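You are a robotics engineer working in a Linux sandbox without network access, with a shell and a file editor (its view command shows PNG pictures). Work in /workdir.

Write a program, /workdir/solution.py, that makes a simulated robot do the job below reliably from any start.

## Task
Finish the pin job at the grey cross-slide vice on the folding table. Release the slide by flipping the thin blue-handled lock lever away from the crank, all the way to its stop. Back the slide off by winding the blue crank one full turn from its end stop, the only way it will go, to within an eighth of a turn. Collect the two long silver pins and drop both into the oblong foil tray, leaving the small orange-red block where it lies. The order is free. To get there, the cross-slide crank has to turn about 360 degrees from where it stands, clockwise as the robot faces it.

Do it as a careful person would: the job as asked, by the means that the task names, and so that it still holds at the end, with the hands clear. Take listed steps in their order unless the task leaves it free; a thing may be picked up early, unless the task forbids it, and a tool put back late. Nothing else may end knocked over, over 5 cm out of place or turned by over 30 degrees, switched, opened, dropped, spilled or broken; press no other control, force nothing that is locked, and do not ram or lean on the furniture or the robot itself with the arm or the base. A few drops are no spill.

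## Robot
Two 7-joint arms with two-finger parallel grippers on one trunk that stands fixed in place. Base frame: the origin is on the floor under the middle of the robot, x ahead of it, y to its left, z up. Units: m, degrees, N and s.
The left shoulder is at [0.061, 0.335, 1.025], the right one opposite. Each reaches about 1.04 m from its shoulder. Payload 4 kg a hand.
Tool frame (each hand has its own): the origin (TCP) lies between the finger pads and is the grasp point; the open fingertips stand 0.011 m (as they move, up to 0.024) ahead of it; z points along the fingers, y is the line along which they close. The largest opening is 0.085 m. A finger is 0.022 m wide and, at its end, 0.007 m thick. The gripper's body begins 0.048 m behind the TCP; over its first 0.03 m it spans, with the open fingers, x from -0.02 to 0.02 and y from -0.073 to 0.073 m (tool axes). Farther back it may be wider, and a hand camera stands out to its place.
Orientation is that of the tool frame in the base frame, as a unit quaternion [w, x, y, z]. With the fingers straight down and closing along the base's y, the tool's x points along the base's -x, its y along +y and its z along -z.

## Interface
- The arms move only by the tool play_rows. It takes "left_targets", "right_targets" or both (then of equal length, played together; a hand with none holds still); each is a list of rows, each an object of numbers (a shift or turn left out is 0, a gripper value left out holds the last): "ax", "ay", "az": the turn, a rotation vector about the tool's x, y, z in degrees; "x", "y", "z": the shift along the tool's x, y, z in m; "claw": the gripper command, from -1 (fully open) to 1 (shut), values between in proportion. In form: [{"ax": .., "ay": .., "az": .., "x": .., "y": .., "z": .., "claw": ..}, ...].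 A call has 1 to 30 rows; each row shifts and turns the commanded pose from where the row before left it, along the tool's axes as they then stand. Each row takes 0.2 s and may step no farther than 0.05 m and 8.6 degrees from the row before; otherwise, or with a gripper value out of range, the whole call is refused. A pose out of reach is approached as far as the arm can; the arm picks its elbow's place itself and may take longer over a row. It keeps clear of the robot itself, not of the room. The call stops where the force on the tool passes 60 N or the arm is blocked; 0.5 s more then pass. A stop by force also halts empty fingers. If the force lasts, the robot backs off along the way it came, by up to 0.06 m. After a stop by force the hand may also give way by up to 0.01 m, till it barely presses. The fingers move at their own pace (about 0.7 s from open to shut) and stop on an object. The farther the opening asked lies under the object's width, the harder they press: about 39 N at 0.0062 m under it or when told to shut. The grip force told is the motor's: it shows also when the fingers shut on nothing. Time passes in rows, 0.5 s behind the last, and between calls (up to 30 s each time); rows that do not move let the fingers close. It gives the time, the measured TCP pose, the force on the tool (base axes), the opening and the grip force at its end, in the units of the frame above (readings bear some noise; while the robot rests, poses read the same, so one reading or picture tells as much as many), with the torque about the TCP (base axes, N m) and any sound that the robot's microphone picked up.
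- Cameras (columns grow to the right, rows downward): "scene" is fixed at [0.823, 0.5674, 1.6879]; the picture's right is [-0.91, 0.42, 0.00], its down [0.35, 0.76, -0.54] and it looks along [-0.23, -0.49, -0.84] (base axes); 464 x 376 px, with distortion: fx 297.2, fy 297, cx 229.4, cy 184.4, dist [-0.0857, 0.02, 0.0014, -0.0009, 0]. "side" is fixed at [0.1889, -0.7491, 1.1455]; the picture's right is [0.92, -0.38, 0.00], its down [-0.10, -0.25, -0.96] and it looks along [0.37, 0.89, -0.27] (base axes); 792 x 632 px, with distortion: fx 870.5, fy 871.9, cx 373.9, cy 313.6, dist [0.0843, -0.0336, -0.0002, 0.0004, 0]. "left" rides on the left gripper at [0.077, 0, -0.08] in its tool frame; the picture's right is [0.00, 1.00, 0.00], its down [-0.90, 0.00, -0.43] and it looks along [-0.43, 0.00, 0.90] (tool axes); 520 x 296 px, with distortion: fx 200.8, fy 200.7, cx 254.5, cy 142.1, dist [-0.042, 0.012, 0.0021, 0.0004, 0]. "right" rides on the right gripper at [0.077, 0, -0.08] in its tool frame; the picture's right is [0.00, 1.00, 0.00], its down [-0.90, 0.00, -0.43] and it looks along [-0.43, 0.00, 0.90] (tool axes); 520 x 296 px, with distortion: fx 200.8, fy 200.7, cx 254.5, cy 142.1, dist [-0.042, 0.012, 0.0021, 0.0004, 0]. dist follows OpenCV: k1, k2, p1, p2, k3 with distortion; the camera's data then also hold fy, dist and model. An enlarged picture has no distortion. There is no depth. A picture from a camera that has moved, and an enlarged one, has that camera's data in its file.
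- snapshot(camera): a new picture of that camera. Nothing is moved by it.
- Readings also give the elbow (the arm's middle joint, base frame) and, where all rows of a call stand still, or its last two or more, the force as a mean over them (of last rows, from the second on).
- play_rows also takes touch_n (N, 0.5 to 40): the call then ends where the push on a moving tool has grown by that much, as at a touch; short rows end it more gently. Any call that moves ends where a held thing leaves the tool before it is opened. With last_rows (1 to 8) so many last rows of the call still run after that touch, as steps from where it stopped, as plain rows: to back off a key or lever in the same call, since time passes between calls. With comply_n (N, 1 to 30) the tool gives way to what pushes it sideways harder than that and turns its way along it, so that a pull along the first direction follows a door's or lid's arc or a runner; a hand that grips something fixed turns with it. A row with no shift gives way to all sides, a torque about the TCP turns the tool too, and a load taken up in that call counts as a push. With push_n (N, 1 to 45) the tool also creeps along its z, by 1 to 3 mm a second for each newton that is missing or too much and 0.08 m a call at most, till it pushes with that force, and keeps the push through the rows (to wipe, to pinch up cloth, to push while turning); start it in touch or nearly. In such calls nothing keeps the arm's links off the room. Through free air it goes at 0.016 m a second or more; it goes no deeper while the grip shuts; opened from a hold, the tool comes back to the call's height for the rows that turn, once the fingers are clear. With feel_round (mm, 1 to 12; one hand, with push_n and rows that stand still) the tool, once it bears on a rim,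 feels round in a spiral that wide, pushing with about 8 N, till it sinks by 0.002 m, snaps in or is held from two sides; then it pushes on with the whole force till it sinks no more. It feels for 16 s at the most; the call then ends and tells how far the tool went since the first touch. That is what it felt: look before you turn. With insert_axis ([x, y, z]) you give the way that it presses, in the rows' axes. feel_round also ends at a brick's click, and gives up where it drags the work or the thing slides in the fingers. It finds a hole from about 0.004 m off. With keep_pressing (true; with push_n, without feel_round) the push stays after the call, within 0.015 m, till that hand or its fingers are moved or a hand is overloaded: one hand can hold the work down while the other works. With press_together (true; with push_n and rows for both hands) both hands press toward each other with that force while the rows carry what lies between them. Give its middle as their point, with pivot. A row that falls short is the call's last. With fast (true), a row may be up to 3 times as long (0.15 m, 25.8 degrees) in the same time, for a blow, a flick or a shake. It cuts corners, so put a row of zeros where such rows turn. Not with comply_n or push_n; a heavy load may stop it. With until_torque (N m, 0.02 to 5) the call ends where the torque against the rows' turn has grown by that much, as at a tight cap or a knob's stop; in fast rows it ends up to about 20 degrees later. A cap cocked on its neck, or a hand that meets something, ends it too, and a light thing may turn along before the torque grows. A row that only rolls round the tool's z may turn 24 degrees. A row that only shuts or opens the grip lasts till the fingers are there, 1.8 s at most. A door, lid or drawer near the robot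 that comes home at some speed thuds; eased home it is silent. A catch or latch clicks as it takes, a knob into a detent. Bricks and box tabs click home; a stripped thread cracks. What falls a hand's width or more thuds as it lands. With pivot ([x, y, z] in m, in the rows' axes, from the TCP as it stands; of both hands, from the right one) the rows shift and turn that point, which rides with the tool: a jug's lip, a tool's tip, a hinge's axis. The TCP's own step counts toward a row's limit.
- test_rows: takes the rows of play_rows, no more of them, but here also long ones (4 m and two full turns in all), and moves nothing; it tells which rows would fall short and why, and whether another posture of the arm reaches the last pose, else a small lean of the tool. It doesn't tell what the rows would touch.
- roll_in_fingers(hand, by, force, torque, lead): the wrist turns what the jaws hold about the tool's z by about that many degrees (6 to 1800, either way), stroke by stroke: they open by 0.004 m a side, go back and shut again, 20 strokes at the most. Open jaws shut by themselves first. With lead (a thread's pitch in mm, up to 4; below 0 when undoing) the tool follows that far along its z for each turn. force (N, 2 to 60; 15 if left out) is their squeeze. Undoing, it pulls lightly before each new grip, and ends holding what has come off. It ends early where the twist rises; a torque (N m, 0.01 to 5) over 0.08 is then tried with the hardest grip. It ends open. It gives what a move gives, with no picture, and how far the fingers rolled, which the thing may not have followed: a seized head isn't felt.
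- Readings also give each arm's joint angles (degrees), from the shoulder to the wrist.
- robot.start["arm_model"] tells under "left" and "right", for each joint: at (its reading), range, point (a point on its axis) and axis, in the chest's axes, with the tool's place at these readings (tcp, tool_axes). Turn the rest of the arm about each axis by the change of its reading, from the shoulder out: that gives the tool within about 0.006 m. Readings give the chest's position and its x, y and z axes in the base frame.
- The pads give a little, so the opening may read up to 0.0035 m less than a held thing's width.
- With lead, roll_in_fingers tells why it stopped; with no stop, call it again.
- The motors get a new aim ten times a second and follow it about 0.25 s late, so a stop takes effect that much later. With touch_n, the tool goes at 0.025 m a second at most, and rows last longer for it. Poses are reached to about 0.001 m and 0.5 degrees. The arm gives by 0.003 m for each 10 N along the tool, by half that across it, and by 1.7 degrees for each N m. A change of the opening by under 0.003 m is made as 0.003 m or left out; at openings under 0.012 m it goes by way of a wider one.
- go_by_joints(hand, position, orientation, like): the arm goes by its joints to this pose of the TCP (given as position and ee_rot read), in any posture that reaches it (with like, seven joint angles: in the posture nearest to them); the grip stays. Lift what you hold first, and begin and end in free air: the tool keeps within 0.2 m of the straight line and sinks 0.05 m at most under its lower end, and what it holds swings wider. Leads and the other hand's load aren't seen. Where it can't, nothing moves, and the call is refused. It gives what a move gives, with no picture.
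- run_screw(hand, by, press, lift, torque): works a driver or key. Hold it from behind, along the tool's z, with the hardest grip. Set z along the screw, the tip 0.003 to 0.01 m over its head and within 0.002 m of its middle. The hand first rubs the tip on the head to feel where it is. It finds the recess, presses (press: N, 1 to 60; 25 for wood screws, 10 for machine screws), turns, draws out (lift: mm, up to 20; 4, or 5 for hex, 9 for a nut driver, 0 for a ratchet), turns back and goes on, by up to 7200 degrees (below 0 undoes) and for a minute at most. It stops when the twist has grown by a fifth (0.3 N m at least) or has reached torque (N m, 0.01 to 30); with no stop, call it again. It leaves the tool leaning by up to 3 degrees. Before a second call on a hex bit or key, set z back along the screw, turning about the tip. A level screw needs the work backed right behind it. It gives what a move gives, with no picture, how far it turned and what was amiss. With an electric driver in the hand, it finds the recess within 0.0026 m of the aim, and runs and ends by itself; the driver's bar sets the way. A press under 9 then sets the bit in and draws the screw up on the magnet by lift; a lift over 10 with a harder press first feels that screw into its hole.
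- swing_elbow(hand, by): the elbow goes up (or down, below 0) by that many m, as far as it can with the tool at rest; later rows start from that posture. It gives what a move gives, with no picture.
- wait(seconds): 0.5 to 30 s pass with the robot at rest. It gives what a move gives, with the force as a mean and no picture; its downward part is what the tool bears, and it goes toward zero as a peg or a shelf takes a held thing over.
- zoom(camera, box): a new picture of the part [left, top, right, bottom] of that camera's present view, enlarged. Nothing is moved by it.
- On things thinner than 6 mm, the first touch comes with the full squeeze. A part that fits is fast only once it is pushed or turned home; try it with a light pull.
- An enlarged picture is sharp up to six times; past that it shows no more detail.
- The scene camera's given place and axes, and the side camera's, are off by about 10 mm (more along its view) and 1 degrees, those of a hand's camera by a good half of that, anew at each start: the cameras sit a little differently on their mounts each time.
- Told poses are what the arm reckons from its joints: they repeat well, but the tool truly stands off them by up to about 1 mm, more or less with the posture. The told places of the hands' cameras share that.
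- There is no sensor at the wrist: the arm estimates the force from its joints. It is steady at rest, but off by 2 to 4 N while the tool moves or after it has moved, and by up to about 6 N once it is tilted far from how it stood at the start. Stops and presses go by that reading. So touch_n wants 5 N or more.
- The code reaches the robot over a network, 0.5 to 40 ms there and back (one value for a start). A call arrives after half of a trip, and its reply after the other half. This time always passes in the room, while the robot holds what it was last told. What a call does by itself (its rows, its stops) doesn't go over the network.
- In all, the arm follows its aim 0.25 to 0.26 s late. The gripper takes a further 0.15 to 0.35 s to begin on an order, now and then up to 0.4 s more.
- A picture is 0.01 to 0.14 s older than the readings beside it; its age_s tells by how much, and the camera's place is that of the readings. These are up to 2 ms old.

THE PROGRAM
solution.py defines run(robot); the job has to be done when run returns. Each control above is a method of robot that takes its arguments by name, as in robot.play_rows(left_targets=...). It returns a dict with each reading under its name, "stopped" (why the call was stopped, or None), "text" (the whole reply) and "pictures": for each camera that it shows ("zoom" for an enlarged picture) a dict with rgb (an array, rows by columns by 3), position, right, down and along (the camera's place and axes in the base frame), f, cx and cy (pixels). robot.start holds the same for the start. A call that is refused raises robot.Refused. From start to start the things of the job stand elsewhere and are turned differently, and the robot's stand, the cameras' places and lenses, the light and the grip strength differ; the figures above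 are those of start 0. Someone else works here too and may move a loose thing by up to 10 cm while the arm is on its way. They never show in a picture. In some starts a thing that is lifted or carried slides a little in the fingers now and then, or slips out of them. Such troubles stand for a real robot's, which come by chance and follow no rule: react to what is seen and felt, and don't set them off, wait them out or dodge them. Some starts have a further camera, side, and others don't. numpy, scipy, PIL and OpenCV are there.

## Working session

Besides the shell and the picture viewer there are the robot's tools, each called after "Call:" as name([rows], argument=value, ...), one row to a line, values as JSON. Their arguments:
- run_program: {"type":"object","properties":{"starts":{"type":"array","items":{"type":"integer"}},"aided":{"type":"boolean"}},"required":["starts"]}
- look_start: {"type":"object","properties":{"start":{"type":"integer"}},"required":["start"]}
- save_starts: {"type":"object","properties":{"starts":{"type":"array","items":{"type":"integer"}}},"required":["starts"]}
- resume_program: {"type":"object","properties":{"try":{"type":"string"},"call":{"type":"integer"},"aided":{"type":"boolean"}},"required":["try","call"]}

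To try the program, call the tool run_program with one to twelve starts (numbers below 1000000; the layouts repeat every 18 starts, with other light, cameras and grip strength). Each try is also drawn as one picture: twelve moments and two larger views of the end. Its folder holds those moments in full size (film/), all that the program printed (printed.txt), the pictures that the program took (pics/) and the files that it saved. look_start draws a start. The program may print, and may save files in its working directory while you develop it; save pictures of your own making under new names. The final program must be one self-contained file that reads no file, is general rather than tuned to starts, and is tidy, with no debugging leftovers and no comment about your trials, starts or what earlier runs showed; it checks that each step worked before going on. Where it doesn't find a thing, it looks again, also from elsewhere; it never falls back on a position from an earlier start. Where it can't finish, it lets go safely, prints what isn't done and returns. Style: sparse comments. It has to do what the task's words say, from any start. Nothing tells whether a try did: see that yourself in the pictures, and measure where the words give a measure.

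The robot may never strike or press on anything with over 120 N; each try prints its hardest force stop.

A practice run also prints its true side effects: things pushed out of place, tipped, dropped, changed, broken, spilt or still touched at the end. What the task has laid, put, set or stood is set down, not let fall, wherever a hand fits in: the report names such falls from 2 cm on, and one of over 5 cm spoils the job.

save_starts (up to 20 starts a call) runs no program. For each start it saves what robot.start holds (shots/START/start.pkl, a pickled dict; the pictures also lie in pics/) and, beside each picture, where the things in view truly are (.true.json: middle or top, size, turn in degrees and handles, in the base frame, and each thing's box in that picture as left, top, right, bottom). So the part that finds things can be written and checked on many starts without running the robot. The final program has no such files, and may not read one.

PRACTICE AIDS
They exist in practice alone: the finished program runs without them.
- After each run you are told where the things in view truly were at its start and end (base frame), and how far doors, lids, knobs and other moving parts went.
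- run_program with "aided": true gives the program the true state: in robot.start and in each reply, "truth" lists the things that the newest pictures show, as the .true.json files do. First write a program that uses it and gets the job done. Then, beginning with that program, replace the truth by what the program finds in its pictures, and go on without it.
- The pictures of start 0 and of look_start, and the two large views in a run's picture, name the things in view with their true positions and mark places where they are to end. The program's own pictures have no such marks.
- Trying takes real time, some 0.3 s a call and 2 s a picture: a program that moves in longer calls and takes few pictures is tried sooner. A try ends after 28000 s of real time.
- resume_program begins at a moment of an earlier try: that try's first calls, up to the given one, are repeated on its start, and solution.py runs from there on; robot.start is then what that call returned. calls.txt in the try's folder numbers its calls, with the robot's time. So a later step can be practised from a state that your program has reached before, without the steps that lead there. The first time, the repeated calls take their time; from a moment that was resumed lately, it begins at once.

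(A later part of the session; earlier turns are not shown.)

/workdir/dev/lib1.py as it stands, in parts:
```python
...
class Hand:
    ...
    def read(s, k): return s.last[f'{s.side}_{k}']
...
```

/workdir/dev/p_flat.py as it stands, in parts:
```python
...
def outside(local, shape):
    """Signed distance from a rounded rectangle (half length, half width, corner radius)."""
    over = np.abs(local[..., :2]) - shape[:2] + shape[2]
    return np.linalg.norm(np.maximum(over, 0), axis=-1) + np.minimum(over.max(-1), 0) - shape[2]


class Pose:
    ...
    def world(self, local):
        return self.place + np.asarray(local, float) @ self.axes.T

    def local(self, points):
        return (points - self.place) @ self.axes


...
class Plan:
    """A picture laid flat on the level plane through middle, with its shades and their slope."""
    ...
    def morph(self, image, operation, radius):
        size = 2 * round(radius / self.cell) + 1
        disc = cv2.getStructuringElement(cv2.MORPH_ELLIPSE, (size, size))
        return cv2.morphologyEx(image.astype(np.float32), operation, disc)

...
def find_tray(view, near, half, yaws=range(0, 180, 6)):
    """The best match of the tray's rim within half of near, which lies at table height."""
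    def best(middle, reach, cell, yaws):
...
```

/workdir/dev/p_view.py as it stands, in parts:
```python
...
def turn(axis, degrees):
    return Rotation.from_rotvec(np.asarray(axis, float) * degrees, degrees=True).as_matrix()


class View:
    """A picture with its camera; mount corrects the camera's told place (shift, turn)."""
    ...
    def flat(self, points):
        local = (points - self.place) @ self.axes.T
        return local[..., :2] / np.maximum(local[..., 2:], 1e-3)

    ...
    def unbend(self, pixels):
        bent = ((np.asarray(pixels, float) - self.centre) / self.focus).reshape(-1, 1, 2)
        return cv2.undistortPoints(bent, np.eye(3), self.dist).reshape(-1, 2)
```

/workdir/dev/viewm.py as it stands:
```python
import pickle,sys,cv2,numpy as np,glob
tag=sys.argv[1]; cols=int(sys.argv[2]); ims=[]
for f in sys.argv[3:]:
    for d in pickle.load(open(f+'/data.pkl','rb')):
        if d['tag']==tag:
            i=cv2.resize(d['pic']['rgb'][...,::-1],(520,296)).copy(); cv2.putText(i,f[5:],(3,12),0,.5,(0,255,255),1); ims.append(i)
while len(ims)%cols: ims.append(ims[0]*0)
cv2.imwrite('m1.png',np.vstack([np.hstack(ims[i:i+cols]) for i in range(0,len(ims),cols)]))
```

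```bash
cd /workdir && cat > dev/p_vice.py <<'E'


class Vice(Pose):
    """Origin where the crank's axis leaves the vice, x along that axis; handle angles in degrees."""

    lever, crank = LEVER_LOCKED, 0.0

    def lever_middle(self, angle):
        return self.world(LEVER_PIVOT - LEVER_ARM * turn(Z, angle) @ X)

    def crank_middle(self, angle):
        return self.world(CRANK_HUB - CRANK_ARM * turn(X, angle) @ Y)

    def lever_outline(self, angle):
        return self.lever_middle(angle) + rod(*LEVER_HANDLE) @ (turn(Z, self.yaw + angle) @ turn(Y, LEVER_TILT)).T

    def crank_outline(self, angle):
        return self.crank_middle(angle) + rod(*CRANK_HANDLE) @ self.axes.T


def rod(length, radius):
    return np.vstack([np.column_stack([np.full(len(COMPASS), end), radius * COMPASS]) for end in (-length / 2, length / 2)])


def blue_blobs(view):
    """For each of the bluest patches, how far it extends in every direction of COMPASS."""
    rgb = cv2.GaussianBlur(view.rgb.astype(np.float32), (0, 0), 0.7)
    rgb /= np.median((rgb + 5) / (rgb.mean(2, keepdims=True) + 5), axis=(0, 1))
    blue = (rgb[..., 2] - rgb[..., 0]) / (rgb.mean(2) + 25)
    count, labels, stats, _ = cv2.connectedComponentsWithStats((blue > 0.2).astype(np.uint8))
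    levels = {n: np.percentile(blue[labels == n], 75) for n in range(1, count) if stats[n, cv2.CC_STAT_AREA] >= 25}
    blobs = []
    for n in sorted(levels, key=levels.get, reverse=True)[:6]:
        hull = cv2.convexHull(cv2.findNonZero(((labels == n) & (blue > levels[n] / 2)).astype(np.uint8)))
        blobs.append((view.unbend(hull[:, 0]) @ COMPASS.T).max(0))
    return np.reshape(blobs, (-1, len(COMPASS)))


def misfit(view, blobs, outline):
    """Gaps in pixels between an outline and the blob that suits it best."""
    gaps = ((view.flat(outline) @ COMPASS.T).max(0) - blobs) * view.focus[0]
    return min(gaps, key=lambda gap: np.abs(gap).sum(), default=np.full(len(COMPASS), 50.0))


def fit_vice(sights, vice, slack):
    """Moves the vice (by about slack) and the camera's mount till both handles fit their blobs in all sights."""

    def unpack(values):
        moved = Vice(vice.place + values[:3] * slack, vice.yaw + values[3] * slack * 100)
        return moved, values[4:] * MOUNT_PLAY

    def gaps(values):
        moved, mount = unpack(values)
        outlines = moved.crank_outline(vice.crank), moved.lever_outline(vice.lever)
        views = [(View(view.picture, mount), blobs) for view, blobs in sights]
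        return np.concatenate([misfit(*sight, outline) for sight in views for outline in outlines] + [values])

    fit = least_squares(gaps, np.zeros(10), loss="soft_l1", max_nfev=30)
    moved, mount = unpack(fit.x)
    moved.score = np.abs(fit.fun[:-10]).mean()
    return moved, mount


def spot_vice(view):
    """The vice from any one view, by trying each pair of blue blobs as crank and lever."""
    blobs, found = blue_blobs(view), []
    unplaced = Vice(np.zeros(3), 0)
    crank, lever = unplaced.crank_middle(0), unplaced.lever_middle(LEVER_LOCKED)
    for pair in itertools.permutations(blobs, 2):
        rays = np.column_stack([pair @ COMPASS * 2 / len(COMPASS), np.ones(2)]) @ view.axes
        depth = np.linalg.lstsq(rays.T * [-1, 1], lever - crank, rcond=None)[0].mean()
        if 0.1 < depth < 2.5:
            guess = Vice(view.place + depth * rays[0] - crank, 0)
            found.append(fit_vice([(view, np.array(pair))], guess, 0.2)[0])
    found = [vice for vice in found if vice.score < 1.2 and abs(vice.yaw) < 45
             and np.linalg.norm(vice.place - WORK_MIDDLE) < 0.5]
    return min(found, key=lambda vice: vice.score, default=None)


def handle_angle(sights, outline, angles):
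    errors = [np.mean([np.abs(misfit(*sight, outline(angle))) for sight in sights]) for angle in angles]
    return angles[np.argmin(errors)] if min(errors) < 3 else None
E
cat > dev/p_const.py <<'E'

COMPASS = np.array([[np.cos(a), np.sin(a)] for a in np.arange(16) * np.pi / 8])
MOUNT_PLAY = np.array([0.004] * 3 + [0.007] * 3)
WORK_MIDDLE = np.array([0.6, -0.1, 0.85])
CRANK_HUB, CRANK_ARM, CRANK_HANDLE = np.array([-0.08, 0, 0]), 0.04, (0.057, 0.0116)
LEVER_PIVOT, LEVER_ARM, LEVER_HANDLE, LEVER_TILT = np.array([0.10, 0.13, -0.017]), 0.139, (0.087, 0.0082), 3.4
LEVER_LOCKED, LEVER_OPEN = 27.5, -22.5
E
cat > dev/t_vice.py <<'E'
import pickle,glob,time,collections,json
exec(''.join(open(f'dev/p_{n}.py').read() for n in ('view','const','flat','vice')))
S=collections.defaultdict(list); t0=time.time()
for s in range(18):
    st=pickle.load(open(f'shots/{s}/start.pkl','rb'))
    vp=[np.array(t['pivot']) for f in glob.glob(f'shots/{s}/pics/*.true.json') for t in json.load(open(f))['things'] if t['name']=='cross-slide crank'][0]
    for c,p in st['pictures'].items():
        v=spot_vice(View(p)); S[c].append('-' if v is None else '%d/%d(%.1f)'%(1000*np.linalg.norm(v.place-vp),v.yaw,v.score))
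for k,v in S.items(): print(k,*v)
print(time.time()-t0)
print(json.dumps([(j['at'],j['range']) for j in st['arm_model']['right']['joints']]) if 'joints' in st['arm_model']['right'] else st['arm_model']['right'])
for f in sorted(glob.glob('runs/00[56]*/data.pkl')):
    D=pickle.load(open(f,'rb')); T={t['name']:t for t in D[0]['truth']}; vp=np.array(T['cross-slide crank']['pivot'])
    V={d['tag']:View(d['pic']) for d in D}
    sights=[(V[t],blue_blobs(V[t])) for t in ('vice0','vice2','vice3')]
    v,m=fit_vice(sights,Vice(vp+[0.02,-0.02,0.02],5),0.2)
    s2=[(View(a.picture,m),b) for a,b in sights[1:]]
    l,ml=fit_vice([(V['A'],blue_blobs(V['A']))],v,0.0003)
    print(f[5:-9].ljust(12),((v.place-vp)*1000).round(1),round(v.yaw,1),round(v.score,2),(m*1000).round(1),handle_angle(s2,v.crank_outline,np.arange(-180,180,2)),handle_angle(s2,v.lever_outline,np.arange(-30,35,.5)),round(l.score,2),(ml*1000).round(1))
E
python dev/t_vice.py
```

```text
scene 66/0(0.5) 50/0(0.6) 27/0(0.4) 103/-1(0.8) 51/0(0.5) 31/-1(0.5) 34/0(0.7) 38/0(0.6) 66/0(0.6) 54/-1(0.7) 39/0(0.6) 63/1(0.5) 37/-1(0.7) 126/0(0.7) 69/1(0.6) 45/0(0.6) 34/0(0.5) 68/0(0.5)
right 10/0(0.3) 10/0(0.3) 23/0(0.4) 29/0(0.3) 16/0(0.4) 20/-1(0.4) 15/0(0.2) 11/0(0.3) 8/0(0.2) 11/0(0.5) 8/0(0.4) 9/0(0.3) 10/0(0.4) 8/0(0.2) 11/0(0.4) 10/0(0.3) 11/0(0.3) 4/0(0.3)
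left 15/0(0.5) 4/0(0.5) 7/0(0.4) 21/0(0.4) 22/-1(0.4) 12/0(0.5) 9/0(0.5) 6/0(0.4) 11/0(0.4) 11/0(0.5) 9/0(0.4) 11/0(0.5) 16/-1(0.4) 24/0(0.4) 4/0(0.4) 12/-1(0.5) 20/-1(0.5) 2/1(0.4)
side - - - 73/1(1.1) 54/0(1.0) 31/-1(0.4) - 34/0(0.8) 22/1(0.4) 51/0(0.3) - 11/0(0.9) 42/0(0.8) 12/0(0.6) 90/0(0.9) 43/1(0.9) 91/0(1.1) 35/0(1.1)
10.37540888786316
{'at': [-41.99, 27.17, -73.54, 85.57, 26.03, 86.52, 148.61], 'range': [[-175.0, 175.0], [-126.0, 126.0], [-175.0, 175.0], [2.0, 145.0], [-175.0, 175.0], [-117.0, 117.0], [-175.0, 175.0]], 'point': [[0.06, -0.33, -0.1284], [0.0564, -0.334, 0.0], [0.1235, -0.403, 0.1872], [0.1921, -0.4623, 0.3771], [0.367, -0.3491, 0.3674], [0.4572, -0.294, 0.361], [0.4572, -0.2939, 0.1935]], 'axis': [[0.0, 0.0, 1.0], [0.669, 0.7432, 0.0], [-0.3393, 0.3055, -0.8897], [-0.4446, 0.7814, 0.4379], [-0.8527, -0.5189, 0.0602], [-0.5198, 0.8543, -0.0002], [-0.0005, -0.0001, 1.0]], 'slides': [False, False, False, False, False, False, False], 'tcp': [0.4573, -0.2939, 0.0515], 'tool_axes': [[-1.0, 0.0012, -0.0005], [0.0011, 1.0, 0.0001], [0.0005, 0.0001, -1.0]]}
005_start0   [-0.1 -1.   1.6] -0.2 0.47 [-2.7  1.2 -1.  -0.3 -1.2 -1. ] 0 27.5 0.67 [ 2.9 -1.6 -8.4 -2.7 -2.6 -3.7]
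006_start1   [ 1.3  1.4 -0.6] 0.2 0.51 [ 2.7 -3.3 -2.2 -5.4 -5.5 -2. ] 0 27.5 0.54 [-5.5  1.3 -1.7  3.9  5.  -2.2]
006_start10  [-0.   1.5  0.8] -0.4 0.45 [ 1.6 -0.6 -1.  -6.2  0.6  0. ] 0 27.5 0.6 [-4.1 -6.  -9.2  0.2 -1.   3.3]
006_start11  [-1.3  1.   1.4] -0.5 0.54 [ 0.9  0.3 -5.8 -3.1 -2.  -0.6] 0 27.5 0.54 [-2.9 -2.5 -0.3 -3.3  6.5 -1.6]
006_start12  [ 1.5  0.6 -1.6] -0.8 0.51 [ 1.3 -5.3  1.3 -1.4  3.6 -1. ] 0 27.5 0.68 [-1.3 -8.3 -3.3 -3.4  1.4  0.1]
006_start2   [-0.2 -0.6 -0.2] -0.1 0.54 [ 1.   3.9 -8.9 -2.6 -2.8 -0.9] 0 27.5 0.54 [-1.8  1.1 -5.3  4.2 -0.  -3.2]
006_start3   [-0.5  0.2  0.8] -0.3 0.44 [ -1.9   4.5 -14.9   1.5   6.    0. ] 0 27.5 0.79 [-1.6 -5.7 -7.7 -1.4  0.1  1.7]
006_start4   [0.1 0.2 0.1] -0.6 0.63 [ 6.1 -3.9 -6.2 -1.7 -5.  -3.5] 0 27.5 0.72 [ -4.5  -3.1 -17.7   0.5  -0.3   2.2]
006_start5   [-0.4  0.1  0.1] -1.4 0.43 [  4.7  -2.2 -12.3 -12.2  -4.   -0.5] 0 27.5 0.61 [ 2.8 -5.3 -7.9 -4.2 -3.6 -1.9]
006_start6   [-1.5  0.6  0.3] -0.2 0.54 [ 3.6 10.6 -2.6  0.6  1.1 -1.4] 0 27.5 0.7 [-9.3 -5.1 -8.4 -0.6  0.3  0.4]
006_start7   [ 0.9 -0.2  0.8] 0.1 0.6 [  3.9  -0.7   2.3 -11.  -12.   -1.9] 0 27.5 0.48 [-2.5  1.2 -4.5  8.2 -0.7  1.6]
006_start8   [-0.5  0.8  1.2] -0.3 0.5 [-3.1 -2.  -2.  -3.8 -1.4 -0.7] 0 27.5 0.63 [-4.  -3.3 -4.6  2.7 -0.6 14. ]
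006_start9   [ 0.3 -0.3  0.7] -0.3 0.41 [ 5.6 -2.5  4.3 -2.1 -4.3 -1.8] 0 27.5 0.62 [-0.1 -4.2 -2.7 -2.8  0.3  3.8]
```

```bash
cd /workdir && cat > dev/t_load.py <<'E'
import pickle,glob,time,collections,json
exec(''.join(open(f'dev/p_{n}.py').read() for n in ('view','const','flat','vice')))
IM=[];S=collections.defaultdict(list)
for f in sorted(glob.glob('runs/00[56]*/data.pkl')):
    D=pickle.load(open(f,'rb')); T={t['name']:t for t in D[0]['truth']}; tr=T['foil pan']; c=np.array([*tr['centre'][:2],0.745])
    V={d['tag']:View(d['pic']) for d in D}; col=[]
    for tag in ('Az','B0z','B1z'):
        v=V[tag]; tray=find_tray(v,c,0.05)
        plan=Plan(v,tray.place+Z*0.008,0.12,0.002)
        floor=plan.seen&(outside(tray.local(plan.points),TRAY_FLOOR)<-0.006)
        dark=plan.morph(floor*(plan.shade<np.percentile(plan.shade[floor],70)-0.45),cv2.MORPH_CLOSE,0.004)>0
        im=plan.rgb.astype(np.uint8)[...,::-1].copy(); m=im.copy(); m[floor,0]=0; m[dark]=(0,0,255); col+=[im,m]
        S[tag].append('%.2f:%d'%(tray.score,dark.sum()*4))
    IM.append(np.vstack(col))
    for tag in ('over0','over1'):
        p=find_tray(V[tag],c+[0.03,-0.03,0],0.13,tr['yaw']+np.arange(-30,31,6))
        S[tag].append('%.2f(%d,%d)'%(p.score,1000*np.linalg.norm(p.place-c),(p.yaw-tr['yaw']+90)%180-90))
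for k,v in S.items(): print(k,*v)
cv2.imwrite('m2.png',np.hstack(IM))
E
python dev/t_load.py; python dev/viewm.py over1 3 runs/006_start{1..9}
```

```text
Az 0.77:2552 0.73:2396 0.61:2124 0.53:2680 0.75:2164 0.67:2332 0.57:2472 0.58:2264 0.76:2332 0.77:2276 0.53:2580 0.56:2580 0.48:2688
B0z 0.77:4312 0.74:3036 0.61:3588 0.53:4976 0.74:3584 0.67:3548 0.57:4332 0.58:4112 0.75:3692 0.76:3556 0.53:4984 0.56:4756 0.46:5236
B1z 0.77:6492 0.75:4044 0.63:4896 0.52:6576 0.73:4968 0.68:5572 0.57:5928 0.58:6040 0.75:5788 0.75:4920 0.53:7012 0.56:7416 0.45:6792
over0 0.51(9,0) 0.36(7,1) 0.34(15,-2) 0.35(4,0) 0.37(3,1) 0.35(10,1) 0.39(39,-1) 0.27(10,-1) 0.39(6,0) 0.37(6,-1) 0.36(10,0) 0.36(3,-1) 0.33(4,0)
over1 0.39(9,1) 0.40(2,2) 0.34(4,-1) 0.39(4,-1) 0.39(1,1) 0.40(4,1) 0.43(4,1) 0.30(12,2) 0.42(5,0) 0.39(12,1) 0.46(6,1) 0.43(4,-1) 0.42(4,1)
```

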